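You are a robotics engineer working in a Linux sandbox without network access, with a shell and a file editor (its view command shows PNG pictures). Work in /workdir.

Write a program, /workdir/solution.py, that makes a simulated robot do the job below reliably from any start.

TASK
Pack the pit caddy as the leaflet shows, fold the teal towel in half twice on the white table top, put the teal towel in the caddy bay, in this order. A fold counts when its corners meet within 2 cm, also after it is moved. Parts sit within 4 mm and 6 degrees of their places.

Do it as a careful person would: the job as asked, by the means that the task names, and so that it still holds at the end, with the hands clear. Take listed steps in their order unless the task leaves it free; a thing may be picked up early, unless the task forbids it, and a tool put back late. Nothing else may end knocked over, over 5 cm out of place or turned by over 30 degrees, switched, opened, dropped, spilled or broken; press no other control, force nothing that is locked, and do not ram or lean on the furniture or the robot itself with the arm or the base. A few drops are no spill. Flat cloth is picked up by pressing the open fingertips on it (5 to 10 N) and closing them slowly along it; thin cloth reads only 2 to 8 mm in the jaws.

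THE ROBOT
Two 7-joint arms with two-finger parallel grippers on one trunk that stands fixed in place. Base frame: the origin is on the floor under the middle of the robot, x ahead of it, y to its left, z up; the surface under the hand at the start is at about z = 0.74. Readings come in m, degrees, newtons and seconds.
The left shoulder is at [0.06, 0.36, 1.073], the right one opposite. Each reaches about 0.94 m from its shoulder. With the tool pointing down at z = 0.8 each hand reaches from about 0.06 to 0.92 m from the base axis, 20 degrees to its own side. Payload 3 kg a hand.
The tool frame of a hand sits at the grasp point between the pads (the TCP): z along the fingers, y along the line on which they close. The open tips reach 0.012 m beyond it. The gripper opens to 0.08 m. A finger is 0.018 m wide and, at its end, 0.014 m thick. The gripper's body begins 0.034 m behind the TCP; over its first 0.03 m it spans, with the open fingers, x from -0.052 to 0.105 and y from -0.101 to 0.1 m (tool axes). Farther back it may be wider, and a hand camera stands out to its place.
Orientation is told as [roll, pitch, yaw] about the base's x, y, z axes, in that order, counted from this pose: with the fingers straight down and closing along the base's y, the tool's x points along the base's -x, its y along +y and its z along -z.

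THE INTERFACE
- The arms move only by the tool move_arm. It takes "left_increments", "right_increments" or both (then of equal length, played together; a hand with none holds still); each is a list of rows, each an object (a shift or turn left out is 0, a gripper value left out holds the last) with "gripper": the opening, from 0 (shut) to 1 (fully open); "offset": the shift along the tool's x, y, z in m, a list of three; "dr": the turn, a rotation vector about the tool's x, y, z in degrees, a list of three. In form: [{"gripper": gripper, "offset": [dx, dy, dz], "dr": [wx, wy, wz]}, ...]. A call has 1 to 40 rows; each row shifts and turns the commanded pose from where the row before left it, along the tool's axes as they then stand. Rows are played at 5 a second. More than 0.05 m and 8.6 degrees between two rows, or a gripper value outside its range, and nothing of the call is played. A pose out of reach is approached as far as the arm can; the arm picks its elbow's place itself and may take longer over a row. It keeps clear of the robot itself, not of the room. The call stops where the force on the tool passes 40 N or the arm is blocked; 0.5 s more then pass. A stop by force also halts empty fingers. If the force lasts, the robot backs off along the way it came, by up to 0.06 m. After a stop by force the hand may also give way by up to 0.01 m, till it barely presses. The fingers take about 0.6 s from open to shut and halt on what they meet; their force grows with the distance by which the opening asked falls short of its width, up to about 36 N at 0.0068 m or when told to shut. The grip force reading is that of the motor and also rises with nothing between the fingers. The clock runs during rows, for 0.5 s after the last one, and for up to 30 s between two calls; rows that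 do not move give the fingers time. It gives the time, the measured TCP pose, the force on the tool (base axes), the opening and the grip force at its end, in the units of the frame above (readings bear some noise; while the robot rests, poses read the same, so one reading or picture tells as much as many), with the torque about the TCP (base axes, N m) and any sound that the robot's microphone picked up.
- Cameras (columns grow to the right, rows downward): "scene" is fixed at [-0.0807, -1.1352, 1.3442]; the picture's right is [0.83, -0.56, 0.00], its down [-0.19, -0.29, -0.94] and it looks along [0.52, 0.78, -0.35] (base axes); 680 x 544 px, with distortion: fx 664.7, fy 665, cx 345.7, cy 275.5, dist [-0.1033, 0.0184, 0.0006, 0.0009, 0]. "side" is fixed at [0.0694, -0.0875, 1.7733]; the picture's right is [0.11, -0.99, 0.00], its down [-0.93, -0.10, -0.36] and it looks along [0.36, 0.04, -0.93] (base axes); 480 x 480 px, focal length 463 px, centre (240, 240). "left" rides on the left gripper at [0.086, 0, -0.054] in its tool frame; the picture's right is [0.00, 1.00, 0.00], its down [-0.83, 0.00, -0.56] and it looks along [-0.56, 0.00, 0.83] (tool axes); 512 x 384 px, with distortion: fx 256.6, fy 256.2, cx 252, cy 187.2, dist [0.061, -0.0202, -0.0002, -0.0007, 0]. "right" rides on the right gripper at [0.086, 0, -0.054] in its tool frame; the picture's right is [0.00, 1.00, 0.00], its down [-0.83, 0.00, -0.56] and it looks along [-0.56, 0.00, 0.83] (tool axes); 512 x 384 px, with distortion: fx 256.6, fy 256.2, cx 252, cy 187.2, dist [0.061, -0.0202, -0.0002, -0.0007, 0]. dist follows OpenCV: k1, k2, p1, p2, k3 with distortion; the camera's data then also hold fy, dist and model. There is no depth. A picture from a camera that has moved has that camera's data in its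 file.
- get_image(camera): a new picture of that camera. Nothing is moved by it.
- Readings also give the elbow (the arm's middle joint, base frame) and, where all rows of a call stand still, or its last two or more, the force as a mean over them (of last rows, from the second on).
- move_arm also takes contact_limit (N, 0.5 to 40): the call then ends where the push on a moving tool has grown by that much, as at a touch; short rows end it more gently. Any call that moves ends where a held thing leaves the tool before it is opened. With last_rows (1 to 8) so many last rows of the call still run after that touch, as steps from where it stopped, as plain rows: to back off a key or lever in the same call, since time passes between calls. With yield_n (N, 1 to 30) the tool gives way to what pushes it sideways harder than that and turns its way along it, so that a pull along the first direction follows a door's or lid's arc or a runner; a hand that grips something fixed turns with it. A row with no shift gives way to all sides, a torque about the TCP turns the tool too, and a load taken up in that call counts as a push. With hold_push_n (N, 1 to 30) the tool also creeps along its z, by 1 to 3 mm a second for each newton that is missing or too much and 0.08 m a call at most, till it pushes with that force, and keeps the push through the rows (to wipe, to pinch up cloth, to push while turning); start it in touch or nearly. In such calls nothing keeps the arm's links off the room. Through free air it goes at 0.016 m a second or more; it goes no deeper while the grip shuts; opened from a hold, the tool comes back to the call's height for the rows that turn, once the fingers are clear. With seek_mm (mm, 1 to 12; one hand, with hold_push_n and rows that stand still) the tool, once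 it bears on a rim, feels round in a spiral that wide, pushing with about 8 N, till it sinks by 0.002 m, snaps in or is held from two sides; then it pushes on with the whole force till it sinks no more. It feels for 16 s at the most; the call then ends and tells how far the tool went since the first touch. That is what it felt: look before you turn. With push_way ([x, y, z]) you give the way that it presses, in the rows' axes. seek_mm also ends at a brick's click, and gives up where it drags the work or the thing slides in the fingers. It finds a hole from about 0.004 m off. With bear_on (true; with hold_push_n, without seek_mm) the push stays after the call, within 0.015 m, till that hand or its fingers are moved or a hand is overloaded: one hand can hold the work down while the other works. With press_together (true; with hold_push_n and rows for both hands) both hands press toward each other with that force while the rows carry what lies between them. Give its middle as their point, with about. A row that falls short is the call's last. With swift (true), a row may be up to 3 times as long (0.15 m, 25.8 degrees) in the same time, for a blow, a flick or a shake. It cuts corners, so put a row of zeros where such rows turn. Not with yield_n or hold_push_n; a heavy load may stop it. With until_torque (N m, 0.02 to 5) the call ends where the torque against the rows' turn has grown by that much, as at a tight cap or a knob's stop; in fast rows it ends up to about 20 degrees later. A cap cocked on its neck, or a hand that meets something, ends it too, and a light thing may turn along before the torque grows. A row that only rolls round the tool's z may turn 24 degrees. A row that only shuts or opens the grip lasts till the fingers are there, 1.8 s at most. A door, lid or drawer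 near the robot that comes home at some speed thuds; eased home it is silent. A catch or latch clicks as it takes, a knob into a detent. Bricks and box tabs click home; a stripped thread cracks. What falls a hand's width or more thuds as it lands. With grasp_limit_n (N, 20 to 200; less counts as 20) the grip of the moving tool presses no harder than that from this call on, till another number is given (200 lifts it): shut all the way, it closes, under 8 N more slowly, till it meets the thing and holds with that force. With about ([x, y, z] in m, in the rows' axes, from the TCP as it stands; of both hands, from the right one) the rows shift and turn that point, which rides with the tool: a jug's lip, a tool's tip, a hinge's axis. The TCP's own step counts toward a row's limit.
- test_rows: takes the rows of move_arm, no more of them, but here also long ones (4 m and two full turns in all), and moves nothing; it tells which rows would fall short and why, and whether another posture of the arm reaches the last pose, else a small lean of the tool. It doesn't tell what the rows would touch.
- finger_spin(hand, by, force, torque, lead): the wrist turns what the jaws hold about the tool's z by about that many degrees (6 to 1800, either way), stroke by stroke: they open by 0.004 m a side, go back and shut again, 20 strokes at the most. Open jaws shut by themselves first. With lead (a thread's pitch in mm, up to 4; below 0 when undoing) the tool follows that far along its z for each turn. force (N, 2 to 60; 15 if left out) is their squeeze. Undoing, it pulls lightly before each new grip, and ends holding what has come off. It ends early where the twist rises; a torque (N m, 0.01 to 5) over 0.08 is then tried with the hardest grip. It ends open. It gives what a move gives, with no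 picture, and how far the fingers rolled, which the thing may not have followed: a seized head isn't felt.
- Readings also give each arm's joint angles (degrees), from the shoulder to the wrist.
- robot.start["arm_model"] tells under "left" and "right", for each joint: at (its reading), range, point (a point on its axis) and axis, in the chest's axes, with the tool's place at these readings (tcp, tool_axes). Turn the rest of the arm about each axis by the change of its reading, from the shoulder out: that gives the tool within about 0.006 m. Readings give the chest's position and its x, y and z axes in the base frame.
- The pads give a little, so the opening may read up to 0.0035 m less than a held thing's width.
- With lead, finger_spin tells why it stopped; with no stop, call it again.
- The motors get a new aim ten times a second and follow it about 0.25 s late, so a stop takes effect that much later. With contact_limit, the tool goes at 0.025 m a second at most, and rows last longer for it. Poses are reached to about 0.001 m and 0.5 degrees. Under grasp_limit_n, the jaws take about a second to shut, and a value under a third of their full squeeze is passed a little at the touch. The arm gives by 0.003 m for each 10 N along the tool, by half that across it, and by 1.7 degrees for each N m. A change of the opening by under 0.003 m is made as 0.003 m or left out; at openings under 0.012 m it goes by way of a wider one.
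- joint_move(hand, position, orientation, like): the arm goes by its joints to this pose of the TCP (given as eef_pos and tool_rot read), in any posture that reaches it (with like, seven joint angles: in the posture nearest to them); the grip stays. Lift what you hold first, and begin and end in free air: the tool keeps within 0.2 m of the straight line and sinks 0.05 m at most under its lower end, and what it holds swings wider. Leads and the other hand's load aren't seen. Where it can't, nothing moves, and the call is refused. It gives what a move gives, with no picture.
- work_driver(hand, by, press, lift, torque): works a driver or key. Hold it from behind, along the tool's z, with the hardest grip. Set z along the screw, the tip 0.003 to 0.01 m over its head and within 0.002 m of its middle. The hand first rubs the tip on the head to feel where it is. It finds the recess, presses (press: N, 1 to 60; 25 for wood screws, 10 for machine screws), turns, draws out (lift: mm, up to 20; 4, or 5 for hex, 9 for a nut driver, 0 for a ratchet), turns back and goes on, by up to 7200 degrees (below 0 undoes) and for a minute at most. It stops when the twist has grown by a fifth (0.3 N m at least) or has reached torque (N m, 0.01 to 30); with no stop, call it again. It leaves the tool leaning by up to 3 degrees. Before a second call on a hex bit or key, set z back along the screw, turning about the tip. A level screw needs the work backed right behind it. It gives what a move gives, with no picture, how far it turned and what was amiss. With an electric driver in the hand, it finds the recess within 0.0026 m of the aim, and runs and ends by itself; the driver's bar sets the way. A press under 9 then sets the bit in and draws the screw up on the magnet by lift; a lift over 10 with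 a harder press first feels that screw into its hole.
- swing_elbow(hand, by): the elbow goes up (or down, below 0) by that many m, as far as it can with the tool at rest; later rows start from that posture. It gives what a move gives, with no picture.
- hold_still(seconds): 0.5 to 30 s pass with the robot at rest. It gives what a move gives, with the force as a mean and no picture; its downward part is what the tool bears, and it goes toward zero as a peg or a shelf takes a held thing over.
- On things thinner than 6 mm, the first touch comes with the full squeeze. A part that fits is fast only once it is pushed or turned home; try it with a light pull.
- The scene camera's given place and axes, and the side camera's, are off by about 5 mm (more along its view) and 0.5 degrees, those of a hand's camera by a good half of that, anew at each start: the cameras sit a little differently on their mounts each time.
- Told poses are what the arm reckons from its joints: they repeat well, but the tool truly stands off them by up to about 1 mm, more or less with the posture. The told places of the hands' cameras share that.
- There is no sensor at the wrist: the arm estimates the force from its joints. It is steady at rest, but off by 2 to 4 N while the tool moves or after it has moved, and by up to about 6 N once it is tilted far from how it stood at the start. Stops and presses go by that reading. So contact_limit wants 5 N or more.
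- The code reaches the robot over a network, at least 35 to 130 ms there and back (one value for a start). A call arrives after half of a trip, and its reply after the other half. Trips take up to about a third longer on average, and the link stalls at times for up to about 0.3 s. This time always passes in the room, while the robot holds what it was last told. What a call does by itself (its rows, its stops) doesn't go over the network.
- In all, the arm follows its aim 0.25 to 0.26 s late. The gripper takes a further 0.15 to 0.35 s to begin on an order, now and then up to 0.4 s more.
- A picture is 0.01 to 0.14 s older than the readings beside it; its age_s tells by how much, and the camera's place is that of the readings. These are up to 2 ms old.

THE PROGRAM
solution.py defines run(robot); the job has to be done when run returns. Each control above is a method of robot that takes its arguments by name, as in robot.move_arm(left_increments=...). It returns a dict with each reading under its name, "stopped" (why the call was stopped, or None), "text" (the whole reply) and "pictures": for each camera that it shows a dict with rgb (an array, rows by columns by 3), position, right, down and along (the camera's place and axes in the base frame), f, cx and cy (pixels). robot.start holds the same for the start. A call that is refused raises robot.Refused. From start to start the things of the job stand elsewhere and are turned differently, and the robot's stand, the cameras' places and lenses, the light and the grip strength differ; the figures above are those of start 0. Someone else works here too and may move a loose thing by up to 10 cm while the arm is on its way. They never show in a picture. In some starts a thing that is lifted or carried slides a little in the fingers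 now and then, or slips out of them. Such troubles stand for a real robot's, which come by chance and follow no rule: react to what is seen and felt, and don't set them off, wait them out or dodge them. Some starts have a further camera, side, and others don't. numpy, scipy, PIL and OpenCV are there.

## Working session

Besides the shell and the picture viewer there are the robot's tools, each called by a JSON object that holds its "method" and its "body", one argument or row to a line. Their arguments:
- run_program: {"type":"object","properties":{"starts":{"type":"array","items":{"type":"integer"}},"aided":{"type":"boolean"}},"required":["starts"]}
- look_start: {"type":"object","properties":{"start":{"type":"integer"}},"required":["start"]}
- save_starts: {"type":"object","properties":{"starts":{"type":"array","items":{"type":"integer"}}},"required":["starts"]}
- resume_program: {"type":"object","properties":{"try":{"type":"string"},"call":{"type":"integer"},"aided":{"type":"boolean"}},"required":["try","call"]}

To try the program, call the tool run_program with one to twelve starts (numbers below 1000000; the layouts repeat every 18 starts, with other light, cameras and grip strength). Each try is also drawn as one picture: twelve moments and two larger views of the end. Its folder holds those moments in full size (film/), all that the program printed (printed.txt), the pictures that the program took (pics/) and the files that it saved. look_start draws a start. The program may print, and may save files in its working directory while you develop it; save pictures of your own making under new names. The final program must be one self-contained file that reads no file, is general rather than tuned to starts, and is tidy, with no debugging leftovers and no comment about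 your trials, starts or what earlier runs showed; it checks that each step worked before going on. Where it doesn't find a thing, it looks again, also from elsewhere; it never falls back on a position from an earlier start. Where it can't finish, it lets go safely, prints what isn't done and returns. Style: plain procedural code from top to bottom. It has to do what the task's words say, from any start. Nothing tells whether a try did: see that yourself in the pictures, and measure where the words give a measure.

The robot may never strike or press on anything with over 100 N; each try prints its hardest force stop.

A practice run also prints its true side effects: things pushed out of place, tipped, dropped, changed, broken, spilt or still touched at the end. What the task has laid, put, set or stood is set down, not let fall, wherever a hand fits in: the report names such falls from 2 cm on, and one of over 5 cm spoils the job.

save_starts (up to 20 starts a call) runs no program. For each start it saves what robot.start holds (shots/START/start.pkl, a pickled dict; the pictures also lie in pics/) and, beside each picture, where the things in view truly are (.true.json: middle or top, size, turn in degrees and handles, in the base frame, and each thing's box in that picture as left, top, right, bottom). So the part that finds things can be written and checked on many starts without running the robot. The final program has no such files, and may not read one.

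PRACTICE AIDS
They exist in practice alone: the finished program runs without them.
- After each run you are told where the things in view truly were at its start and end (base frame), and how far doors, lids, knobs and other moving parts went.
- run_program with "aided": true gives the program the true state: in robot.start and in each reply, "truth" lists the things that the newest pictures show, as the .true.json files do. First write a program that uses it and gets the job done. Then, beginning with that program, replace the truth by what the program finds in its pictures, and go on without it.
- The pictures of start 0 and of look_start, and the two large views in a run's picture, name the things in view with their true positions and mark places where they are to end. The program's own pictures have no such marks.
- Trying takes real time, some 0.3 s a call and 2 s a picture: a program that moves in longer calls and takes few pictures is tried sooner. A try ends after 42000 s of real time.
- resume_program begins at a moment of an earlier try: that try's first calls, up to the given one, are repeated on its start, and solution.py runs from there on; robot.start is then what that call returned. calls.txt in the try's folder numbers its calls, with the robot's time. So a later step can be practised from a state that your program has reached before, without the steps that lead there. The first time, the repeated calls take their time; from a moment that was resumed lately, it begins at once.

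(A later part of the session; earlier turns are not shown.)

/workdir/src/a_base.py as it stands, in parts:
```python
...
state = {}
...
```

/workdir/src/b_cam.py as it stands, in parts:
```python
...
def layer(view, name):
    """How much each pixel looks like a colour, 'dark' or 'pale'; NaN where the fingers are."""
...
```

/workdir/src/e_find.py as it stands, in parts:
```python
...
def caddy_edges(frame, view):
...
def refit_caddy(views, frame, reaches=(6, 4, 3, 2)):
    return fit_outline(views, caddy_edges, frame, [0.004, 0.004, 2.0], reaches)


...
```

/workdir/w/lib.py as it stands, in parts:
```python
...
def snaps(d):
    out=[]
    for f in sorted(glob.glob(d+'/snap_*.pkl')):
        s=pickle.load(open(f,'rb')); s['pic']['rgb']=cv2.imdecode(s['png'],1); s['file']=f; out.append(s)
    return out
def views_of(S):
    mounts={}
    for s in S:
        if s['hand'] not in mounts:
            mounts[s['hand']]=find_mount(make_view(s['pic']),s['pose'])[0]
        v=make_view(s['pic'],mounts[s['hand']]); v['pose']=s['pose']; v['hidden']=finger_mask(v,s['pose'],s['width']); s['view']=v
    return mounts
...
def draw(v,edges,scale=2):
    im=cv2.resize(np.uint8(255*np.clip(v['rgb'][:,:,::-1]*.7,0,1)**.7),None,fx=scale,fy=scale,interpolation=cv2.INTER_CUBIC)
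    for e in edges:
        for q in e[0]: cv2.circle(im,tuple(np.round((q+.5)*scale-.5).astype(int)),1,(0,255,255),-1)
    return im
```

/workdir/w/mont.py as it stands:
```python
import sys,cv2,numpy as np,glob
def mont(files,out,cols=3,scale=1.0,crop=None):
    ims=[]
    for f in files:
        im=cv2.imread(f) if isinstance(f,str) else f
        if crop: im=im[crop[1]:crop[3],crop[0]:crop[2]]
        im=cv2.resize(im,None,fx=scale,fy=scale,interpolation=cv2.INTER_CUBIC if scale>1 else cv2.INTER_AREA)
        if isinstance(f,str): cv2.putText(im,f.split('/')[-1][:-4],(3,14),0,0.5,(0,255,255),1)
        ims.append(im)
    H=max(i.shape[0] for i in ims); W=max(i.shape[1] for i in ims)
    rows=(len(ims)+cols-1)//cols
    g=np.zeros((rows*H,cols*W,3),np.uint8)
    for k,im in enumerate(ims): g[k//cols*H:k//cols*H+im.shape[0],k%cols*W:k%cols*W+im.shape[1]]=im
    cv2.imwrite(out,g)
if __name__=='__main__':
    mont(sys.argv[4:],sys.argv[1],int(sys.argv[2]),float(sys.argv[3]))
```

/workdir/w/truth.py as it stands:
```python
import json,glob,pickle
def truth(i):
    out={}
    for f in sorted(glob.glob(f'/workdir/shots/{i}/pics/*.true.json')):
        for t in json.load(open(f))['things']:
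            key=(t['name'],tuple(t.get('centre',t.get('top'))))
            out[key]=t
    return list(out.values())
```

```bash
cd /workdir && cat src/a_base.py src/b_cam.py
```

```text
"""Pack the pit caddy, fold the teal towel twice and lay it in the caddy's bay.

Lengths are in metres and angles in degrees, in the robot's base frame. A pose is
[x, y, z, roll, pitch, yaw]. Heights of things are counted from the table top.
"""
import cv2
import numpy as np
from scipy import ndimage
from scipy.spatial.transform import Rotation

HANDS = ("left", "right")
UP = np.array([0.0, 0.0, 1.0])
TOOL_DOWN = np.diag([-1.0, 1.0, -1.0])

state = {}


# ---------------------------------------------------------------- geometry

def unit(v):
    v = np.asarray(v, float)
    return v / np.maximum(np.linalg.norm(v, axis=-1, keepdims=True), 1e-9)


def wrap(angle, period=360.0):
    return (angle + period / 2) % period - period / 2


def heading(v):
    return float(np.degrees(np.arctan2(v[1], v[0])))


def direction(angle):
    return np.array([np.cos(np.radians(angle)), np.sin(np.radians(angle))])


def turn(yaw, pitch=0.0, roll=0.0):
    return Rotation.from_euler("xyz", [roll, pitch, yaw], degrees=True).as_matrix()


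def tool_axes(pose):
    return turn(pose[5], pose[4], pose[3]) @ TOOL_DOWN


def segment(a, b, count):
    return np.linspace(np.asarray(a, float), np.asarray(b, float), count)


def arc(radius, height, first=0.0, last=360.0, count=40):
    angles = np.radians(np.linspace(first, last, count, endpoint=last - first < 360))
    return np.c_[radius * np.cos(angles), radius * np.sin(angles), np.full(count, height)]


def lattice(*ranges):
    """All combinations of the given values, one to a row."""
    return np.stack(np.meshgrid(*ranges, indexing="ij"), -1).reshape(-1, len(ranges))


# ---------------------------------------------------------------- cameras

def make_view(picture, mount=None):
    """A picture with its camera; mount corrects the told place of a hand's camera."""
    axes = unit([picture["right"], picture["down"], picture["along"]])
    view = {"at": np.array(picture["position"], float), "axes": axes, "raw": picture["rgb"],
            "focal": np.array([picture["f"], picture.get("fy", picture["f"])], float),
            "centre": np.array([picture["cx"], picture["cy"]], float),
            "dist": np.array(picture.get("dist", np.zeros(5)), float), "maps": {}}
    if mount is not None:
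        view.update(remounted(view, mount))
    rgb = picture["rgb"].astype(np.float32)
    some = rgb[::4, ::4].reshape(-1, 3)
    pale = some[np.ptp(some, axis=1) < 0.36 * some.max(axis=1)]
    pale = pale[pale.sum(axis=1) >= np.percentile(pale.sum(axis=1), 50)]
    view["rgb"] = rgb / np.maximum(np.median(pale, axis=0), 1.0)
    return view


def remounted(view, mount):
    """The camera shifted and turned along its own axes."""
    twist = Rotation.from_rotvec(mount[3:], degrees=True).as_matrix()
    return {**view, "at": view["at"] + mount[:3] @ view["axes"], "axes": twist.T @ view["axes"]}


def project(view, points):
    local = (np.asarray(points, float) - view["at"]) @ view["axes"].T
    flat = local[..., :2] / np.maximum(local[..., 2:], 1e-3)
    flat = np.clip(flat, -1.5, 1.5)
    x, y = flat[..., 0], flat[..., 1]
    k1, k2, p1, p2, k3 = view["dist"]
    r2 = x * x + y * y
    gain = 1 + r2 * (k1 + r2 * (k2 + r2 * k3))
    bent = np.stack([x * gain + 2 * p1 * x * y + p2 * (r2 + 2 * x * x),
                     y * gain + 2 * p2 * x * y + p1 * (r2 + 2 * y * y)], -1)
    return bent * view["focal"] + view["centre"]


def sight_lines(view, pixels):
    pixels = np.asarray(pixels, float)
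    flat = ((pixels - view["centre"]) / view["focal"]).reshape(-1, 1, 2)
    flat = cv2.undistortPoints(flat, np.eye(3), view["dist"]).reshape(-1, 2)
    return unit(np.c_[flat, np.ones(len(flat))] @ view["axes"]).reshape(pixels.shape[:-1] + (3,))


def on_level(view, pixels, z):
    lines = sight_lines(view, pixels)
    return view["at"] + lines * (z - view["at"][2]) / np.minimum(lines[..., 2:], -0.05)


def sample(image, pixels):
    """Picture values between pixels; NaN outside the picture."""
    return ndimage.map_coordinates(image, [pixels[..., 1], pixels[..., 0]], order=1, cval=np.nan)


def ramp(value, low, high):
    return np.clip((value - low) / (high - low), 0.0, 1.0)


HUES = {"red": (0, 20), "yellow": (45, 17), "green": (130, 27), "teal": (176, 23),
        "blue": (220, 20), "purple": (272, 28)}


def layer(view, name):
    """How much each pixel looks like a colour, 'dark' or 'pale'; NaN where the fingers are."""
    maps, rgb = view["maps"], view["rgb"]
    if name in maps:
        return maps[name]
    if "hsv" not in maps:
        maps["hsv"] = cv2.cvtColor(cv2.GaussianBlur(rgb, (0, 0), 0.7), cv2.COLOR_RGB2HSV)
    hue, saturation, value = np.moveaxis(maps["hsv"], -1, 0)
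    if name == "bright":
        result = rgb.mean(axis=2)
    elif name == "pale":
        result = rgb.min(axis=2)
    elif name == "strong":
        result = rgb.max(axis=2)
    elif name == "white":
        result = ramp(value, 0.3, 0.45) * ramp(saturation, 0.38, 0.24)
    elif name == "dark":
        result = ramp(value, 0.42, 0.25) * ramp(saturation * value, 0.14, 0.08)
    else:
        middle, spread = HUES[name]
        result = (ramp(np.abs(wrap(hue - middle)), spread * 1.3, spread * 0.8)
                  * ramp(saturation, 0.18, 0.38) * ramp(saturation * value, 0.03, 0.07))
    if "hidden" in view:
        result = np.where(view["hidden"], np.nan, result)
    maps[name] = result.astype(np.float32)
    return maps[name]


def fit_outline(views, outline, guess, leeway, reaches=(6, 4, 3, 2, 2)):
    """Fits a shape's parameters to the edges in the pictures.

    outline(parameters, view) lists the shape's edges as (pixels, a pixel on the side where
    the layer is higher, layer name, least step). Leeway is how far each parameter is expected
    to be off. Returns the parameters and the share of the visible outline that was met.
    """
    guess, leeway = np.array(guess, float), np.array(leeway, float)
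    free = np.flatnonzero(leeway > 0)
    values, share = guess.copy(), 0.0

    def traced(parameters):
        return np.vstack([edge[0] for view in views for edge in outline(parameters, view)])

    for reach in reaches:
        steps = np.arange(-reach - 1, reach + 1.01, 0.25)
        normals, offsets, strengths = [], [], []
        for view in views:
            for pixels, high_side, name, least in outline(values, view):
                normal = unit(np.gradient(pixels, axis=0))[:, ::-1] * [1, -1]
                normal *= np.sign(np.sum((high_side - pixels) * normal, axis=1, keepdims=True))
                profile = sample(layer(view, name), pixels[:, None] + steps[:, None] * normal[:, None])
                rise = profile[:, 8:] - profile[:, :-8]
                seen = np.isfinite(rise).all(axis=1)
                rise = np.nan_to_num(rise)
                peak = rise.max(axis=1, keepdims=True)
                near = np.abs(steps[4:-4] - steps[4:-4][rise.argmax(axis=1)][:, None]) <= 1.5
                weight = np.maximum(rise - 0.6 * peak, 0) * near + 1e-9
                normals.append(normal)
                offsets.append(weight @ steps[4:-4] / weight.sum(axis=1))
                strengths.append(np.where(seen & np.isfinite(least), peak[:, 0] / least, np.nan))
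        normals, offsets, strengths = map(np.concatenate, (normals, offsets, strengths))
        found = np.nan_to_num(strengths) >= 1
        if found.sum() < 8:
            return values, 0.0
        here = traced(values)
        slopes = np.stack([np.sum((traced(values + 0.01 * leeway * (np.arange(len(guess)) == k))
                                   - here) * normals, axis=1) / 0.01 for k in free], axis=1)
        drift = (values - guess)[free] / leeway[free]
        change = np.zeros(len(free))
        for tolerance in np.geomspace(reach, 0.6, 6):
            weight = found / (1 + ((offsets - slopes @ change) / tolerance) ** 2) ** 2
            change = np.linalg.solve(slopes.T * weight @ slopes + np.eye(len(free)),
                                     slopes.T * weight @ offsets - drift)
        values[free] += change * leeway[free]
        met = found & (np.abs(offsets - slopes @ change) < 1.2)
        share = met.sum() / max(np.isfinite(strengths).sum(), 0.25 * len(met))
    return values, share


# Edges of a finger's dark pad with the gripper open: from, to, and the way to the lighter side.
PAD_EDGES = (([0.0087, 0.043, 0.00926], [0.0087, 0.048, 0.00926], [0, 0, 1]),
             ([-0.00795, 0.043, -0.0062], [-0.00795, 0.047, -0.0062], [-1, 0, 0]),
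             ([0.0087, 0.0493, 0.008], [0.0087, 0.0493, -0.0045], [0, 1, 0]),
             ([0.005, 0.0479, -0.0062], [-0.007, 0.0479, -0.0062], [0, 1, 0]),
             ([-0.0077, 0.0395, -0.0045], [-0.0077, 0.0395, -0.001], [0, -1, 0]))


def find_mount(view, pose):
    """Where a hand's camera really sits, from where it sees the open fingers' pads."""
    axes = tool_axes(pose)
    edges = [(pose[:3] + segment(a, b, 10) * [1, side, 1] @ axes.T, axes @ np.multiply(way, [1, side, 1]) / 1000)
             for side in (-1, 1) for a, b, way in PAD_EDGES]
    points = np.vstack([line for line, _ in edges])
    ways = np.vstack([np.tile(way, (10, 1)) for _, way in edges])
    across = np.arange(-0.008, 0.0081, 0.001)
    shifts = lattice(across, across, np.arange(-0.012, 0.0121, 0.0015))
    moved = points - (shifts @ view["axes"])[:, None]
    level = np.log(layer(view, "bright") + 0.05)
    steps = sample(level, project(view, moved + ways)) - sample(level, project(view, moved - ways))
    best = shifts[np.nanmean(np.clip(steps, -0.7, 0.7), axis=1).argmax()]

    def outline(mount, _):
        camera = remounted(view, mount)
        return [(project(camera, line), project(camera, line + way), "bright", 0.08) for line, way in edges]

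    return fit_outline([view], outline, np.r_[best, 0, 0, 0], [0.003, 0.003, 0.004, 0, 0, 0.4])


def finger_mask(view, pose, width):
    """The pixels that a hand's own fingers cover."""
    mask = np.zeros(view["raw"].shape[:2], np.uint8)
    for side in (-1, 1):
        for block in (lattice([-0.01, 0.01], [-0.001, 0.016], [-0.008, 0.012]),
                      np.vstack([lattice([-0.011, 0.011], [0.005, 0.018], [-0.006]),
                                 lattice([-0.012, 0.012], [0.0, 0.028], [-0.03])]),
                      lattice([-0.012, 0.012], [-0.001, 0.028], [-0.05, -0.026])):
            corners = pose[:3] + (block + [0, width / 2, 0]) * [1, side, 1] @ tool_axes(pose).T
            cv2.fillConvexPoly(mask, cv2.convexHull(np.int32(project(view, corners))), 1)
    return mask > 0


def look(robot, hand):
    """A new view from a hand's camera."""
    view = make_view(robot.get_image(camera=hand)["pictures"][hand], state["mount"].get(hand))
    view["pose"] = state["pose"][hand].copy()
    view["hidden"] = finger_mask(view, view["pose"], state["width"][hand])
    return view
```

```bash
cd /workdir && cat src/c_move.py src/d_world.py
```

```text
# ---------------------------------------------------------------- moving

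def note(reply, exact=()):
    """Keeps the readings, and from them the estimate of each hand's commanded pose."""
    state["reply"] = reply
    for hand in HANDS:
        pose = np.array(list(reply[hand + "_eef_pos"]) + list(reply[hand + "_tool_rot"]), float)
        aim = state["aim"].get(hand, pose)
        pose[3:] = aim[3:] + wrap(pose[3:] - aim[3:])
        error = pose - aim
        near = np.linalg.norm(error[:3]) < 0.002 and np.abs(error[3:]).max() < 0.8
        state["aim"][hand] = aim + error * (0.25 if near and hand not in exact else 1.0)
        state["pose"][hand] = pose
        state["width"][hand] = reply[hand + "_gripper_width"]


def rows_through(poses):
    """The rows that lead from the first pose through the others."""
    rows = []
    for a, b in zip(poses, poses[1:]):
        axes = tool_axes(a)
        twist = Rotation.from_matrix(axes.T @ tool_axes(b)).as_rotvec(degrees=True)
        rows.append({"offset": (axes.T @ (b[:3] - a[:3])).tolist(), "dr": twist.tolist()})
    return rows


def fine_paths(ways, step, swing):
    """Each hand's waypoints cut into equally many steps, from its commanded pose on."""
    paths = {hand: [state["aim"][hand]] for hand in ways}
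    for goals in zip(*ways.values()):
        gaps = [np.asarray(goal, float) - paths[hand][-1] for hand, goal in zip(ways, goals)]
        count = max(max(np.linalg.norm(gap[:3]) / step, np.hypot(abs(gap[3]) + abs(gap[5]), gap[4]) / swing)
                    for gap in gaps)
        for hand, goal in zip(ways, goals):
            paths[hand] += list(segment(paths[hand][-1], goal, max(int(np.ceil(count)), 1) + 1)[1:])
    return paths


def move(robot, ways, step=0.04, opening=None, **options):
    """Moves hands through their waypoints together; returns why it stopped, or None."""
    paths = fine_paths(ways, step, 7.5)
    for first in range(0, len(next(iter(paths.values()))) - 1, 40):
        rows = {}
        for hand, path in paths.items():
            rows[hand + "_increments"] = rows_through(path[first:first + 41])
            if opening is not None:
                rows[hand + "_increments"][0]["gripper"] = float(np.clip(opening / 0.08, 0, 1))
            state["aim"][hand] = path[first:first + 41][-1]
        reply = robot.move_arm(**rows, **options)
        note(reply, exact=ways if reply["stopped"] or "hold_push_n" in options else ())
        if reply["stopped"]:
            return reply["stopped"]
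    return None


def go(robot, hand, *poses, **options):
    return move(robot, {hand: poses}, **options)


def set_jaws(robot, hand, opening, **options):
    note(robot.move_arm(**{hand + "_increments": [{"gripper": float(np.clip(opening / 0.08, 0, 1))}]}, **options))
    return state["width"][hand]


def in_reach(robot, ways):
    """Whether the arms can follow these waypoints from where they are."""
    paths = fine_paths(ways, 1.0, 45.0)
    try:
        reply = robot.test_rows(**{hand + "_increments": rows_through(path) for hand, path in paths.items()})
    except robot.Refused:
        return False
    return "fall short" not in reply["text"]


def at_height(pose, height):
    return np.r_[pose[:2], state["table"] + height, pose[3:]]


def raised(pose, by):
    return np.asarray(pose, float) + [0, 0, by, 0, 0, 0]


SHOULDERS = {"left": np.array([0.06, 0.36]), "right": np.array([0.06, -0.36])}
SIDE = {"left": 1.0, "right": -1.0}


def wrist_yaw(hand, place, yaw):
    """The yaw as the wrist can reach it at this place, and how many degrees it has to spare."""
    middle = heading(np.asarray(place)[:2] - SHOULDERS[hand]) - 45.0 * SIDE[hand]
    off = wrap(yaw - middle)
    return middle + off, 164.0 - abs(off)


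def stretch(hand, pose):
    """How far the wrist is from the shoulder; the arm spans about 0.78 m to there."""
    wrist = pose[:3] - 0.207 * tool_axes(pose)[:, 2]
    return float(np.linalg.norm(wrist - np.r_[SHOULDERS[hand], 1.073]))


def hand_blocks(opening):
    """The hand as boxes in its tool frame: low corners and high corners."""
    half = opening / 2
    blocks = [([-0.020, -0.102, -0.055], [0.020, 0.102, -0.034]),
              ([-0.030, -0.103, -0.125], [0.030, 0.103, -0.055]),
              ([-0.052, -0.030, -0.090], [-0.030, 0.030, -0.050]),
              ([0.072, -0.016, -0.082], [0.108, 0.016, -0.043]),
              ([0.030, -0.007, -0.105], [0.060, 0.007, -0.079]),
              ([0.060, -0.007, -0.090], [0.080, 0.007, -0.069]),
              ([-0.060, -0.090, -0.170], [0.060, 0.090, -0.125]),
              ([-0.075, -0.075, -0.290], [0.075, 0.075, -0.170])]
    for thick, top, bottom in ((0.015, -0.008, 0.012), (0.019, -0.014, -0.008), (0.023, -0.02, -0.014),
                               (0.027, -0.034, -0.02)):
        blocks.append(([-0.010, half, top], [0.010, half + thick, bottom]))
        blocks.append(([-0.010, -half - thick, top], [0.010, -half, bottom]))
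    return np.array(blocks, np.float32).transpose(1, 0, 2)


def clearance(pose, opening, cloud):
    """The least distance from the hand at this pose to the points of the cloud."""
    local = ((cloud - pose[:3]) @ tool_axes(pose)).astype(np.float32)
    local = local[(np.abs(local[:, :2]).max(axis=1) < 0.14) & (local[:, 2] < 0.045)]
    if not len(local):
        return 0.03
    low, high = hand_blocks(opening)
    outside = np.maximum(np.maximum(low - local[:, None], local[:, None] - high), 0)
    return min(0.03, float(np.sqrt((outside ** 2).sum(axis=2).min())))


# ---------------------------------------------------------------- the things and their shapes

BOTTLE_COLOURS = ("purple", "green", "yellow", "red")
CADDY_HALF = np.array([0.148, 0.128])
CADDY_WALL, CADDY_FLOOR, CADDY_DIVIDER = 0.037, 0.004, 0.043
POST, POST_TOP = np.array([0.095, 0.090]), 0.118
SOCKETS, SOCKET_TOP = (np.array([0.095, -0.014]), np.array([0.095, -0.056])), 0.036
RINGS = {"yellow": np.array([0.121, 0.030]), "red": np.array([0.069, 0.030]),
         "purple": np.array([0.121, -0.100]), "green": np.array([0.069, -0.100])}
RING_TOP, RING_RADII, RIM_DROP = 0.029, (0.0150, 0.0180), 0.001
BAY = np.array([-0.052, 0.0])
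WHEEL_RADIUS, WHEEL_HEIGHT = 0.029, 0.025
DISH_RADIUS = 0.022
PACK_SIZE, PACK_ROUNDING = np.array([0.025, 0.047, 0.096]), 0.0004
LABEL = np.array([[-0.0202, 0.036], [0.0202, 0.036], [0.0202, 0.0865], [-0.0202, 0.0865]])
BAND, CAP = (0.030, 0.050), (0.058, 0.074)
HEIGHTS = {"wheel": WHEEL_HEIGHT, "pack": 0.096, "bottle": 0.088}
LEAFLET_HALF, LEAFLET_SLOPE = 0.21, np.array([0.150, 0.263])


def placed(frame, points):
    """Points of a thing that stands on the table at frame (x, y, yaw), in the base frame."""
    return np.asarray(points, float) @ turn(frame[2]).T + [frame[0], frame[1], state["table"]]


def in_caddy(spot, height=0.0):
    return placed(state["caddy"], [spot[0], spot[1], height])


def span(low, high, gap):
    return np.linspace(low, high, int(np.ceil((high - low) / gap)) + 1)


def drum(radius, bottom, top):
    return np.vstack([arc(radius, z, count=max(4, int(radius / 0.0009))) for z in span(bottom, top, 0.007)])


def block(low, high, gap=0.007):
    return lattice(*[span(a, b, gap) for a, b in zip(low, high)])


def part_cloud(part):
    if part["kind"] == "wheel":
        points = np.vstack([drum(WHEEL_RADIUS, 0, WHEEL_HEIGHT), arc(0.015, WHEEL_HEIGHT, count=10)])
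    elif part["kind"] == "pack":
        points = block(PACK_SIZE * [-0.5, -0.5, 0], PACK_SIZE * [0.5, 0.5, 1], 0.0085)
    else:
        points = np.vstack([drum(0.014, 0, 0.054), drum(0.009, 0.058, 0.074), drum(0.003, 0.081, 0.088)])
    return part["foot"] + points @ part["axes"].T


def caddy_cloud():
    u, v = CADDY_HALF
    pieces = [block([x - 0.002, -v, 0.016], [x + 0.002, v, CADDY_WALL]) for x in (0.002 - u, CADDY_DIVIDER, u - 0.002)]
    pieces += [block([-u, y - 0.002, 0.016], [u, y + 0.002, CADDY_WALL]) for y in (0.002 - v, v - 0.002)]
    pieces += [drum(0.018, 0.02, RING_TOP) + np.r_[spot, 0] for spot in RINGS.values()]
    pieces += [block([-0.027, -0.016, SOCKET_TOP], [0.027, 0.016, SOCKET_TOP]) + np.r_[spot, 0] for spot in SOCKETS]
    pieces.append(drum(0.002, 0.01, POST_TOP) + np.r_[POST, 0])
    return placed(state["caddy"], np.vstack(pieces))


def leaflet_cloud():
    sheet = lattice(span(0, 1, 0.03), span(-LEAFLET_HALF, LEAFLET_HALF, 0.012))
    face = np.c_[sheet[:, 0] * LEAFLET_SLOPE[0], sheet[:, 1], sheet[:, 0] * LEAFLET_SLOPE[1]]
    stand = block([0.02, -LEAFLET_HALF, 0], [0.19, LEAFLET_HALF, 0.26], 0.02)
    stand = stand[stand[:, 2] * LEAFLET_SLOPE[0] < stand[:, 0] * LEAFLET_SLOPE[1]]
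    return placed(state["leaflet"], np.vstack([face, stand]))


def obstacles(without=()):
    """Points on everything that stands on the table, except the given parts."""
    clouds = [caddy_cloud(), leaflet_cloud(), *state["heaps"]]
    clouds += [part_cloud(part) for part in state["parts"] + state["packed"]
               if not any(part is other for other in without)]
    return np.vstack(clouds)
```

```bash
cd /workdir && cat src/e_find.py w/lib.py w/t1.py
```

```text
# ---------------------------------------------------------------- finding the rigid things

def likeness(views, groups, feet, axes):
    """How well each pose (feet, axes) of a thing agrees with the views, from 0 to 1.

    A group is (points, their normals, layer name, whether that layer should be high).
    """
    product = np.ones(len(feet))
    for points, normals, name, wanted in groups:
        total, weight = np.zeros(len(feet)), np.full(len(feet), 1e-6)
        where = feet[:, None] + points @ axes.transpose(0, 2, 1)
        facing = normals @ axes.transpose(0, 2, 1)
        for view in views:
            value = sample(layer(view, name), project(view, where))
            share = np.maximum(np.sum(facing * unit(view["at"] - where), axis=-1) - 0.15, 0) * np.isfinite(value)
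            total += np.sum(share * np.nan_to_num(value if wanted else 1 - value), axis=1)
            weight += share.sum(axis=1)
        product *= total / np.maximum(weight, 0.03 * len(points))
    return product


def flat(points):
    return np.asarray(points, float), np.tile(UP, (len(points), 1))


def round_side(radius, heights, count=12):
    points = np.vstack([arc(radius, z, count=count) for z in heights])
    return points, unit(points * [1, 1, 0])


def joined(*patches):
    return np.vstack([patch[0] for patch in patches]), np.vstack([patch[1] for patch in patches])


def box_face(axis, sign, points):
    points = np.insert(np.asarray(points, float), axis, sign * PACK_SIZE[axis] / 2, axis=1)
    return points + UP * PACK_SIZE[2] / 2, np.tile(sign * np.eye(3)[axis], (len(points), 1))


def part_looks(kind, colour):
    """Patches on a part's surface and what they look like."""
    if kind == "wheel":
        tyre, dish = arc(0.0255, WHEEL_HEIGHT, count=16), arc(0.016, WHEEL_HEIGHT - 0.002, count=12)
        under = [(points * [1, 1, -1] + UP * WHEEL_HEIGHT, -flat(points)[1]) for points in (tyre, dish)]
        return [(*joined(flat(tyre), under[0], round_side(WHEEL_RADIUS, [0.007, 0.018])), "dark", True),
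                (*joined(flat(dish), under[1]), "white", True)]
    if kind == "pack":
        faces = [box_face(1, sign, lattice([-0.009, 0.009], [-0.043, -0.02, 0.02, 0.043])) for sign in (-1, 1)]
        faces += [box_face(2, sign, lattice([-0.009, 0.009], [-0.02, -0.007, 0.007, 0.02])) for sign in (-1, 1)]
        faces += [box_face(0, sign, lattice([-0.02, 0.0, 0.02], [-0.043, -0.02, 0.043])) for sign in (-1, 1)]
        labels = [box_face(0, sign, lattice([-0.015, 0.0, 0.015], [-0.007, 0.019, 0.035])) for sign in (-1, 1)]
        corners = lattice([-0.021, 0.021], [-0.032, 0.032], [0.096])
        return [(*joined(*faces), colour, True), (*joined(*labels, flat(corners)), colour, False)]
    cap = joined(round_side(0.008, [0.063, 0.071], 8), flat(arc(0.005, 0.074, count=8)))
    shoulder = arc(0.0125, 0.0545, count=12)
    plain = joined(round_side(0.014, [0.008, 0.022]), (shoulder, unit(shoulder * [1, 1, 0] + 0.015 * UP)))
    return [(*joined(cap, round_side(0.0135, [0.035, 0.045])), colour, True), (*cap, colour, True),
            (*plain, "white", True)]


def part_edges(kind, colour, foot, axes, view):
    """The edges by which a part is fitted in a view."""
    eye = (view["at"] - foot) @ axes
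    toward = heading(eye)
    edges = []

    def add(points, shift, name="pale", least=0.12):
        edges.append((project(view, foot + points @ axes.T), project(view, foot + (points + shift) @ axes.T),
                      name, least))

    def outward(points):
        return unit(points * [1, 1, 0]) * 0.001

    if kind == "wheel":
        face = WHEEL_HEIGHT if eye[2] > WHEEL_HEIGHT / 2 else 0.0
        dish = arc(DISH_RADIUS, face, count=72)
        add(dish, -outward(dish), least=0.25)
    elif kind == "pack":
        sign = np.sign(eye[0])
        label = np.c_[np.full(4, sign * PACK_SIZE[0] / 2), LABEL]
        for a, b in zip(label, np.roll(label, 1, axis=0)):
            add(segment(a, b, 12)[1:-1], (label.mean(axis=0) - (a + b) / 2) * 0.05, least=0.2)
        shows = np.sign(eye - UP * PACK_SIZE[2] / 2) * (np.abs(eye - UP * PACK_SIZE[2] / 2) > PACK_SIZE / 2)
        for along in range(3):
            i, j = (along + 1) % 3, (along + 2) % 3
            for a, b in lattice([-1, 1], [-1, 1]):
                corner = a * np.eye(3)[i] + b * np.eye(3)[j]
                line = (corner * (PACK_SIZE / 2 - PACK_ROUNDING) + UP * PACK_SIZE[2] / 2
                        + segment(-0.4, 0.4, 10)[:, None] * PACK_SIZE[along] * np.eye(3)[along])
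                add(line, -corner * 0.001, colour, 0.35 if (shows[i] == a) != (shows[j] == b) else np.inf)
    else:
        wide = np.degrees(np.arccos(min(0.014 / np.hypot(*eye[:2]), 0.9))) * 0.8
        add(arc(0.014, BAND[1], toward - wide, toward + wide, 14), UP * 0.001)
        add(arc(0.014, BAND[0], toward - wide, toward + wide, 14), -UP * 0.001)
        add(arc(0.0086, CAP[0], toward - 65, toward + 65, 10), -UP * 0.001)
        for sign in (-1, 1):
            side = np.r_[direction(toward + sign * wide / 0.8), 0]
            add(segment(BAND[0] + 0.002, BAND[1] - 0.002, 8)[:, None] * UP + 0.014 * side, -0.001 * side, colour, 0.3)
            add(segment(CAP[0] + 0.003, CAP[1] - 0.002, 6)[:, None] * UP + 0.0086 * side, -0.001 * side, colour, 0.3)
            add(segment(0.004, BAND[0] - 0.003, 10)[:, None] * UP + 0.014 * side, -0.001 * side, least=0.25)
    return edges


def refit(views, part, leeway=(0.004, 0.004, 0, 0, 0, 5), frame=np.eye(3), reaches=(6, 4, 3, 2)):
    """The part fitted to the views' edges, and the share of them that it meets.

    Leeway is given as three shifts along and three turns about the axes of the frame.
    """
    pivot = part["foot"] + part["axes"] @ UP * HEIGHTS[part["kind"]] * 0.7

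    def posed(change):
        twist = Rotation.from_rotvec(frame @ change[3:], degrees=True).as_matrix()
        return pivot + frame @ change[:3] + twist @ (part["foot"] - pivot), twist @ part["axes"]

    def outline(change, view):
        return part_edges(part["kind"], part["colour"], *posed(change), view)

    change, share = fit_outline(views, outline, np.zeros(6), leeway, reaches)
    foot, axes = posed(change)
    return {**part, "foot": foot, "axes": axes}, share


def part_likeness(views, part):
    looks = part_looks(part["kind"], part["colour"])
    return float(likeness(views, looks, part["foot"][None], part["axes"][None])[0])


def middle_of(part):
    return part["foot"] + part["axes"] @ UP * HEIGHTS[part["kind"]] / 2


def resting_poses(kind, upright):
    """The ways in which a part can rest on a level: its axes and the height of its middle."""
    if upright:
        ways = [(np.eye(3), HEIGHTS[kind] / 2, 180 if kind == "pack" else 1)]
    elif kind == "pack":
        ways = [(turn(0, 90), PACK_SIZE[0] / 2, 360), (turn(0, 0, 90), PACK_SIZE[1] / 2, 360)]
    else:
        ways = [(turn(0, 90), WHEEL_RADIUS if kind == "wheel" else 0.014, 180 if kind == "wheel" else 360)]
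    return [(turn(yaw) @ axes, height) for axes, height, turns in ways for yaw in range(0, turns, 12)]


def find_parts(views, kind, colour, count, cells, upright=True):
    """Up to count parts of a kind, resting on these cells (points on a level), best first."""
    near = np.zeros(len(cells), bool)
    for view in views:
        gap = cv2.distanceTransform(np.uint8(~(layer(view, colour) > 0.6)), cv2.DIST_L2, 3)
        where = cells + UP * (HEIGHTS[kind] * 0.8 if upright else 0.02)
        slack = 0.026 if kind == "wheel" else 0.003 if upright else 0.015
        near |= sample(gap, project(view, where)) < slack * view["focal"][0] / np.linalg.norm(where - view["at"], axis=1)
    cells = cells[near]
    if not len(cells):
        return []
    looks, ways = part_looks(kind, colour), resting_poses(kind, upright)
    feet = np.array([cells + UP * height - axes @ UP * HEIGHTS[kind] / 2 for axes, height in ways])
    scores = np.array([likeness(views, looks, foot, np.tile(axes, (len(cells), 1, 1)))
                       for foot, (axes, _) in zip(feet, ways)])
    found = []
    for _ in range(count + 2):
        way, cell = np.unravel_index(scores.argmax(), scores.shape)
        if scores[way, cell] < 0.15:
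            break
        part, share = refit(views, {"kind": kind, "colour": colour, "foot": feet[way, cell], "axes": ways[way][0]})
        found.append({**part, "score": part_likeness(views, part) * share})
        scores[:, np.linalg.norm(cells - cells[cell], axis=1) < (0.045 if kind == "wheel" else 0.026)] = 0
    return sorted((part for part in found if part["score"] > 0.15), key=lambda part: -part["score"])[:count]


def caddy_edges(frame, view):
    edges = []

    def add(points, shift, name, least):
        edges.append((project(view, placed(frame, points)), project(view, placed(frame, points + shift)), name, least))

    for spot in RINGS.values():
        for radius, way in ((RING_RADII[1], -1), (RING_RADII[0], 1)):
            circle = arc(radius, RING_TOP, count=24)
            add(circle + np.r_[spot, 0], way * unit(circle * [1, 1, 0]) / 1000, "strong", 0.035)
    eye = (view["at"] - placed(frame, np.zeros(3))) @ turn(frame[2])
    for axis, sign in lattice([0, 1], [-1, 1]):
        out, along = sign * np.eye(3)[axis], np.eye(3)[1 - axis]
        line = out * CADDY_HALF[axis] + segment(-0.88, 0.88, 24)[:, None] * along * CADDY_HALF[1 - axis]
        add(line + UP * (CADDY_WALL - RIM_DROP), out / 1000, "pale", 0.2 if eye @ out < CADDY_HALF[axis] else np.inf)
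    return edges


def refit_caddy(views, frame, reaches=(6, 4, 3, 2)):
    return fit_outline(views, caddy_edges, frame, [0.004, 0.004, 2.0], reaches)


def find_caddy(views):
    """The caddy's place and yaw, or None."""
    cells = block([0.1, -0.9, state["table"] + 0.02], [1.0, 0.9, state["table"] + 0.02], 0.005)
    rows = len(np.unique(cells[:, 0]))
    red = np.nan_to_num(np.array([sample(layer(view, "red"), project(view, cells)) for view in views])).max(axis=0)
    mass = ndimage.uniform_filter(red.reshape(rows, -1), 50).ravel()
    middle = cells[mass.argmax()]
    inner = lattice(span(-0.138, 0.138, 0.046), span(-0.118, 0.118, 0.04), [0.03])
    inner = inner[(np.abs(inner[:, :2]) > CADDY_HALF - 0.02).any(axis=1)]
    looks = [(*flat(inner), "white", False), (*flat(inner * [1.17, 1.2, 1]), "red", False)]
    looks += [(*flat(np.vstack([arc(0.016, RING_TOP, count=6) + np.r_[spot, 0] for spot in SOCKETS])), "red", False),
              (*flat(lattice([-0.12, -0.05, 0.02], [-0.1, 0, 0.1], [0.01])), "red", True)]
    frames = lattice(span(-0.06, 0.06, 0.008), span(-0.06, 0.06, 0.008), np.arange(-180, 180, 5.0))
    frames[:, :2] += middle[:2]
    feet = np.c_[frames[:, :2], np.full(len(frames), state["table"])]
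    scores = likeness(views, looks, feet, Rotation.from_euler("z", frames[:, 2:], degrees=True).as_matrix())
    best = frames[scores.argmax()]
    fits = [refit_caddy(views, best + [0, 0, flip], (8, 6, 4, 3, 2)) for flip in (0, 180)]
    frame, share = max(fits, key=lambda fit: fit[1])
    return np.r_[frame[:2], wrap(frame[2])] if share > 0.35 else None


def find_leaflet(views):
    """The middle of the leaflet's foot and its yaw, from its six red pictures; or None."""
    def on_sheet(spots):
        spots = np.array(spots, float)
        return (np.c_[0.5 * spots[:, 1], spots[:, 0], 0.866 * spots[:, 1]], np.tile([-0.866, 0, 0.5], (len(spots), 1)))

    pictures = [lattice([left - wide, left, left + wide], [up - 0.01, up + 0.01]) for left, up, wide in
                ((0.145, 0.043, 0.022), (0.008, 0.05, 0.035), (-0.135, 0.035, 0.036), (-0.135, 0.07, 0.036),
                 (0.145, 0.178, 0.03), (0.0, 0.17, 0.016), (-0.13, 0.173, 0.026))]
    blank = np.vstack([lattice([0.195, 0.08, -0.075, -0.193], [0.03, 0.06, 0.165]),
                       lattice([0.145, 0.0, -0.135], [0.004, 0.139])])
    looks = [(*on_sheet(np.vstack(pictures)), "red", True), (*on_sheet(blank), "red", False)]
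    frames = lattice(span(0.45, 1.0, 0.012), span(-0.6, 0.8, 0.015), [-24, -12, 0, 12, 24])
    for reach in ((0.015, 0.02, 10), (0.005, 0.005, 2), None):
        feet = np.c_[frames[:, :2], np.full(len(frames), state["table"])]
        scores = likeness(views, looks, feet, Rotation.from_euler("z", frames[:, 2:], degrees=True).as_matrix())
        frame = frames[scores.argmax()]
        if reach:
            frames = frame + lattice(*[np.linspace(-r, r, 9) for r in reach])
    return frame if scores.max() > 0.4 else None
import pickle,glob,sys,os,json
sys.path.insert(0,'/workdir/w')
from mont import mont
from truth import truth
for _f in sorted(glob.glob('/workdir/src/*.py')): exec(compile(open(_f).read(),_f,'exec'))
def snaps(d):
    out=[]
    for f in sorted(glob.glob(d+'/snap_*.pkl')):
        s=pickle.load(open(f,'rb')); s['pic']['rgb']=cv2.imdecode(s['png'],1); s['file']=f; out.append(s)
    return out
def views_of(S):
    mounts={}
    for s in S:
        if s['hand'] not in mounts:
            mounts[s['hand']]=find_mount(make_view(s['pic']),s['pose'])[0]
        v=make_view(s['pic'],mounts[s['hand']]); v['pose']=s['pose']; v['hidden']=finger_mask(v,s['pose'],s['width']); s['view']=v
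    return mounts
def plane(v,o,a,b,na,nb,res,gamma=1):
    P=np.array(o)+np.arange(nb)[:,None,None]*res*np.array(b)+np.arange(na)[None,:,None]*res*np.array(a)
    uv=project(v,P).astype(np.float32); im=cv2.remap(v['rgb'],uv[...,0],uv[...,1],cv2.INTER_CUBIC)[:,:,::-1]
    return np.uint8(255*np.clip(im*0.7,0,1)**gamma).copy()
def as_part(t):
    kind='wheel' if 'wheel' in t['name'] else 'pack' if 'pack' in t['name'] else 'bottle' if 'bottle' in t['name'] else None
    if kind is None: return None
    return dict(kind=kind,colour={'wheel':'dark','pack':'blue'}.get(kind,t['name'].split()[0]),foot=np.r_[t['centre'][:2],t['foot_top_z'][0]],axes=turn(t['yaw']),yaw=t['yaw'],tilt=t['tilt'])
def draw(v,edges,scale=2):
    im=cv2.resize(np.uint8(255*np.clip(v['rgb'][:,:,::-1]*.7,0,1)**.7),None,fx=scale,fy=scale,interpolation=cv2.INTER_CUBIC)
    for e in edges:
        for q in e[0]: cv2.circle(im,tuple(np.round((q+.5)*scale-.5).astype(int)),1,(0,255,255),-1)
    return im
exec(open('w/lib.py').read())
import time
for d in sys.argv[1:]:
    S=snaps(d); views_of(S); state['table']=0.74
    N={t['name']:t for s in S[:2] for t in s['truth']}
    t=time.time(); c=find_caddy([S[0]['view']]); print('caddy',c,N['pit caddy']['centre'],round(time.time()-t,1))
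    for i in (2,3,4): print(' refit',refit_caddy([S[i]['view']],c))
    t=time.time(); l=N['leaflet']; print('leaflet',find_leaflet([S[0]['view'],S[4]['view']]),np.array(l['centre'][:2])-0.0965*direction(l['yaw']+90),l['yaw']+90,round(time.time()-t,1))
    cells=block([c[0]-.2,c[1]-.55,.74],[c[0]+.33,c[1]+.2,.74],.004); cells=cells[(np.abs(cells[:,:2]-c[:2])>CADDY_HALF+.01).any(1)]
    T=[p for p in map(as_part,S[4]['truth']) if p]; V=[S[4]['view'],S[5]['view']]
    for kind,col,n in [('wheel','dark',4),('pack','blue',2)]+[('bottle',k,1) for k in BOTTLE_COLOURS]:
        t=time.time(); F=find_parts(V,kind,col,n+1,cells); out=[]
        for p in F:
            q=min([q for q in T if q['colour']==col],key=lambda q:np.linalg.norm(q['foot']-p['foot']))
            out.append((((p['foot']-q['foot'])*1e3)[:2].round(1).tolist(),round(wrap(heading(p['axes'][:,0])-q['yaw'],180),1) if kind=='pack' else '',round(float(p['score']),2)))
        print(kind,col,out,round(time.time()-t,1))
    for s in S:
        if s['tag'] in ('above','near','held'):
            T=[p for p in map(as_part,s['truth']) if p]; q=min(T,key=lambda q:np.linalg.norm(q['foot'][:2]-s['pose'][:2])-q['foot'][2]*.1)
            if s['tag']!='held': p,sh=refit([s['view']],q); p2,_=refit([s['view']],q,(.004,.004,.004,0,0,5))
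            else: p,sh=refit([s['view']],q,(.003,.001,.005,.5,3,.5),turn(s['pose'][5])); p2=p
            Y=turn(s['pose'][5])
            print(s['tag'],q['colour'],((p['foot']-q['foot'])@Y*1e3).round(1),((p2['foot']-q['foot'])@Y*1e3).round(1),np.degrees(p['axes'][:,2]@Y)[:2].round(1),round(sh,2),round(part_likeness([s['view']],p),2),end=' | ' if s['tag']!='held' else '\n')
```

```bash
cd /workdir && cat w/aided1.py w/truth.py w/cam.py
```

```text
import json,time
def log(*a): print(round(state['reply']['t'],1),*a)
def snap(robot,hand,tag):
    r=robot.get_image(camera=hand); state['truth']=r['truth']
    state['n']=state.get('n',0)+1
    p=r['pictures'][hand]
    import pickle
    pickle.dump(dict(tag=tag,hand=hand,pic={k:v for k,v in p.items() if k!='rgb'},png=cv2.imencode('.png',p['rgb'])[1],pose=state['pose'][hand],width=state['width'][hand],truth=r['truth']),open('snap_%03d.pkl'%state['n'],'wb'))
    return r['truth']
def as_part(t):
    kind='wheel' if 'wheel' in t['name'] else 'pack' if 'pack' in t['name'] else 'bottle' if 'bottle' in t['name'] else None
    if kind is None: return None
    return dict(kind=kind,colour=t['name'].split()[0],foot=np.r_[t['centre'][:2],t['foot_top_z'][0]],axes=turn(t['yaw']),yaw=t['yaw'],tilt=t['tilt'])
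def nearest(truth,part,where):
    c=[p for p in map(as_part,truth) if p and p['kind']==part['kind'] and p['colour']==part['colour']]
    return min(c,key=lambda p:np.linalg.norm(p['foot']-where)) if c else None
GRIP={'wheel':(0.026,38,0.058),'pack':(0.082,0,0.047),'bottle':(0.0705,0,0.018)}
def run(robot):
    state.update(aim={},pose={},width={},mount={},table=0.74,packed=[],heaps=[])
    note(robot.start)
    move(robot,{'left':[[0.52,0.33,1.12,0,25,0]],'right':[[0.52,-0.2,1.12,0,25,0]]})
    T=snap(robot,'left','first')+snap(robot,'right','first')
    N={t['name']:t for t in T}
    c=N['pit caddy']['centre']; state['caddy']=np.array([c[0],c[1],0.])
    l=N['leaflet']; a=l['yaw']+90; state['leaflet']=np.r_[np.array(l['centre'][:2])-0.0965*direction(a),a]
    t=N['teal towel']; P=np.array(t['corners']); 
    state['heaps']=[np.vstack([np.c_[segment(P[i,:2],P[(i+1)%4,:2],20),np.full(20,0.79)] for i in range(4)])]
    surv=[c[0]+0.09,c[1]-0.22,1.07,0,30,0]; park=[c[0]+0.0,max(c[1]-0.66,-0.5),1.08,25,20,0]
    go(robot,'right',park)
    go(robot,'left',[c[0]+0.12,c[1],0.96,0,34,0]); snap(robot,'left','caddy')
    go(robot,'left',[c[0]+0.05,c[1],0.92,0,5,0]); snap(robot,'left','caddy')
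    jobs=[('wheel','white',POST,CADDY_FLOOR+i*WHEEL_HEIGHT) for i in range(4)]+[('pack','short',s,CADDY_FLOOR) for s in SOCKETS]+[('bottle',k,RINGS[k],CADDY_FLOOR) for k in BOTTLE_COLOURS]
    for kind,colour,spot,rest in jobs:
      for attempt in range(3):
        go(robot,'left',at_height(state['aim']['left'],0.25),surv,opening=0.08)
        T=snap(robot,'left','survey')+snap(robot,'right','survey')
        parts=[]
        for p in map(as_part,T):
            if p and np.abs(p['foot'][:2]-c[:2]-[0.095,0]).max()>0.0 and not (abs(p['foot'][0]-c[0])<0.148 and abs(p['foot'][1]-c[1])<0.128) and all(np.linalg.norm(p['foot']-q['foot'])>0.01 for q in parts): parts.append(p)
        state['parts']=parts
        h,pitch,w=GRIP[kind]; opening=min(0.08,w+0.02)
        target=in_caddy(spot,rest); cl=obstacles()
        places=[]
        for y in (np.arange(-180,180,10) if kind!='pack' else (90,-90)):
            y,spare=wrist_yaw('left',target,y); pose=np.r_[target+h*UP,0,pitch,y]
            d=clearance(pose,w+0.006,cl)
            if spare>15: places.append((min(d,0.008)-abs(y)*1e-5,d,pose))
        places.sort(key=lambda q:-q[0])
        cands=[]
        for p in parts:
            if p['kind']!=kind or p['colour']!=colour or p['tilt']>10: continue
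            cl=obstacles([p])
            for y in (np.arange(-180,180,10) if kind!='pack' else (p['yaw'],p['yaw']+180)):
                y,spare=wrist_yaw('left',p['foot'],y); pose=np.r_[p['foot']+h*UP,0,pitch,y]
                d=clearance(pose,opening,cl)
                if spare>15 and stretch('left',pose)<0.79 and d>0.004: cands.append((min(d,0.015)-abs(y-heading(p['foot'][:2]-SHOULDERS['left']))*3e-5,d,pose,p))
        cands.sort(key=lambda q:-q[0]); high=0.16 if kind=='wheel' else 0.23
        plan=None
        for _,d,pose,p in cands[:10]:
            if not in_reach(robot,{'left':[at_height(pose,high),pose]}): log('no reach',pose.round(3),stretch('left',pose)); continue
            for _,d2,put in places[:4]:
                if in_reach(robot,{'left':[at_height(pose,high),pose,at_height(pose,high),at_height(put,high),put]}): plan=1; break
                log('no reach put',put.round(3))
            if plan: break
        if not plan: log('NO PLAN',kind,colour,len(cands)); break
        log('PICK',kind,colour,pose.round(3),round(d,4),'stretch %.3f'%stretch('left',pose),put.round(3),round(d2,4))
        go(robot,'left',at_height(pose,high)); q=nearest(snap(robot,'left','above'),p,p['foot'])
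        if q is None or np.linalg.norm(q['foot']-p['foot'])>0.003: log('MOVED above',p['foot'],q and q['foot']); continue
        go(robot,'left',raised(pose,0.045),opening=opening); q=nearest(snap(robot,'left','near'),p,p['foot'])
        if q is None or np.linalg.norm(q['foot']-p['foot'])>0.003: log('MOVED near',p['foot'],q and q['foot']); continue
        s=go(robot,'left',pose,contact_limit=8); log('down',s,state['reply']['left_joint angles'])
        if s: continue
        log('width',set_jaws(robot,'left',0,grasp_limit_n=25),state['reply']['left_gripper_force'])
        s=go(robot,'left',at_height(pose,high),at_height(put,high)); 
        if s: log('CARRY STOP',s)
        rim={'wheel':POST_TOP,'pack':SOCKET_TOP,'bottle':RING_TOP}[kind]
        over=at_height(put,rim+h+0.012); s=go(robot,'left',over)
        if s: log('CARRY STOP',s)
        q=nearest(snap(robot,'left','held'),p,state['pose']['left'][:3]-h*UP)
        off=q['foot']-state['pose']['left'][:3]+h*UP
        log('in hand',(off*1000).round(1),q['tilt'],state['width']['left'],wrap(q['yaw']-state['pose']['left'][5],180))
        if np.linalg.norm(off)>0.03: log('LOST',q); continue
        put[:3]=target+h*UP-off
        go(robot,'left',at_height(put,rim+h+0.004-off[2]))
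        s=go(robot,'left',raised(put,-0.004),contact_limit=7)
        log('insert',s,((state['pose']['left']-put)*1000).round(1)[:3],state['reply']['left_force'],state['reply']['left_joint angles'])
        if state['pose']['left'][2]-put[2]>0.008:
            r=robot.move_arm(left_increments=[{}]*3,hold_push_n=8,seek_mm=5,push_way=(tool_axes(put).T@-UP).tolist()); note(r,['left'])
            log('SEEK',r['stopped'],[k+str(r[k]) for k in r if not k.startswith(('left_','right_','chest','truth','text'))],((state['pose']['left']-put)*1000).round(1)[:3])
            s=go(robot,'left',np.r_[state['aim']['left'][:2],put[2]-0.004,put[3:]],contact_limit=7)
            log('insert',s,((state['pose']['left']-put)*1000).round(1)[:3],state['reply']['left_force'])
        set_jaws(robot,'left',state['width']['left']+0.009)
        go(robot,'left',raised(state['aim']['left'],0.02),step=0.01)
        go(robot,'left',at_height(state['aim']['left'],0.17))
        q=nearest(snap(robot,'left','after'),p,target); log('result',((q['foot']-target)*1000).round(1),q['tilt'],q['yaw'])
        state['packed'].append(q)
        break
    go(robot,'left',at_height(state['aim']['left'],0.25),surv,opening=0.08); snap(robot,'left','end')
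import json,glob,pickle
def truth(i):
    out={}
    for f in sorted(glob.glob(f'/workdir/shots/{i}/pics/*.true.json')):
        for t in json.load(open(f))['things']:
            key=(t['name'],tuple(t.get('centre',t.get('top'))))
            out[key]=t
    return list(out.values())
import numpy as np, cv2, json
def load(path):
    c=json.load(open(path[:-4]+'.json'))
    for k in ('position','right','down','along'): c[k]=np.array(c[k],float)
    c['rgb']=cv2.imread(path)[:,:,::-1].copy()
    return c
def axes(c): return np.array([c['right'],c['down'],c['along']])
def project(c,P):
    P=np.asarray(P,float); q=(P-c['position'])@axes(c).T
    x=q[...,0]/q[...,2]; y=q[...,1]/q[...,2]
    k1,k2,p1,p2,k3=c.get('dist',[0]*5); r=x*x+y*y; s=1+r*(k1+r*(k2+r*k3))
    return np.stack([c['f']*(x*s+2*p1*x*y+p2*(r+2*x*x))+c['cx'],c.get('fy',c['f'])*(y*s+p1*(r+2*y*y)+2*p2*x*y)+c['cy']],-1)
def rays(c,uv):
    uv=np.asarray(uv,float); K=np.array([[c['f'],0,c['cx']],[0,c.get('fy',c['f']),c['cy']],[0,0,1]])
    n=cv2.undistortPoints(uv.reshape(-1,1,2),K,np.array(c.get('dist',[0]*5),float)).reshape(-1,2)
    d=np.c_[n,np.ones(len(n))]@axes(c)
    return (d/np.linalg.norm(d,axis=1,keepdims=True)).reshape(uv.shape[:-1]+(3,))
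def onz(c,uv,z):
    d=rays(c,uv); return c['position']+d*((z-c['position'][2])/d[...,2:])
def tri(obs):
    A=np.zeros((3,3)); b=np.zeros(3)
    for c,uv in obs:
        d=rays(c,uv); M=np.eye(3)-np.outer(d,d); A+=M; b+=M@c['position']
    return np.linalg.solve(A,b)
def top(c,x0,x1,y0,y1,z,res):
    xs=np.arange(x1,x0,-res); ys=np.arange(y1,y0,-res)
    P=np.stack(np.broadcast_arrays(xs[:,None],ys[None,:],z),-1)
    uv=project(c,P).astype(np.float32)
    return cv2.remap(c['rgb'],uv[...,0],uv[...,1],cv2.INTER_CUBIC)
```

```bash
cd /workdir && cat > w/t2.py <<'EOF'
exec(open('w/lib.py').read())
S=snaps(sys.argv[1]); print(views_of(S)); state['table']=0.74
N={t['name']:t for s in S[:2] for t in s['truth']}
c=np.r_[N['pit caddy']['centre'][:2],0]
print(c)
ims=[]
for i in (0,2,3,4):
    v=S[i]['view']
    print(refit_caddy([v],c))
    ims.append(draw(v,caddy_edges(c,v),1.6))
    r=layer(v,'red')
cv2.imwrite('w/a.png',np.vstack([np.hstack(ims[:2]),np.hstack(ims[2:])]))
EOF
python3 w/t2.py runs/004_start3
```

```text
{'left': array([ 0.00099329,  0.00206823,  0.00147518,  0.        ,  0.        ,
       -0.36864082]), 'right': array([-0.00414346, -0.00105229, -0.00643529,  0.        ,  0.        ,
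       -0.24812681])}
[0.46 0.48 0.  ]
(array([ 0.45868861,  0.47805972, -0.38919775]), np.float64(0.8484848484848485))
(array([ 0.45930025,  0.47844054, -0.24431269]), np.float64(0.7945736434108527))
(array([ 0.45840634,  0.47817243, -0.25533909]), np.float64(0.782258064516129))
(array([ 0.45868401,  0.47776764, -0.30894521]), np.float64(0.8333333333333334))
```

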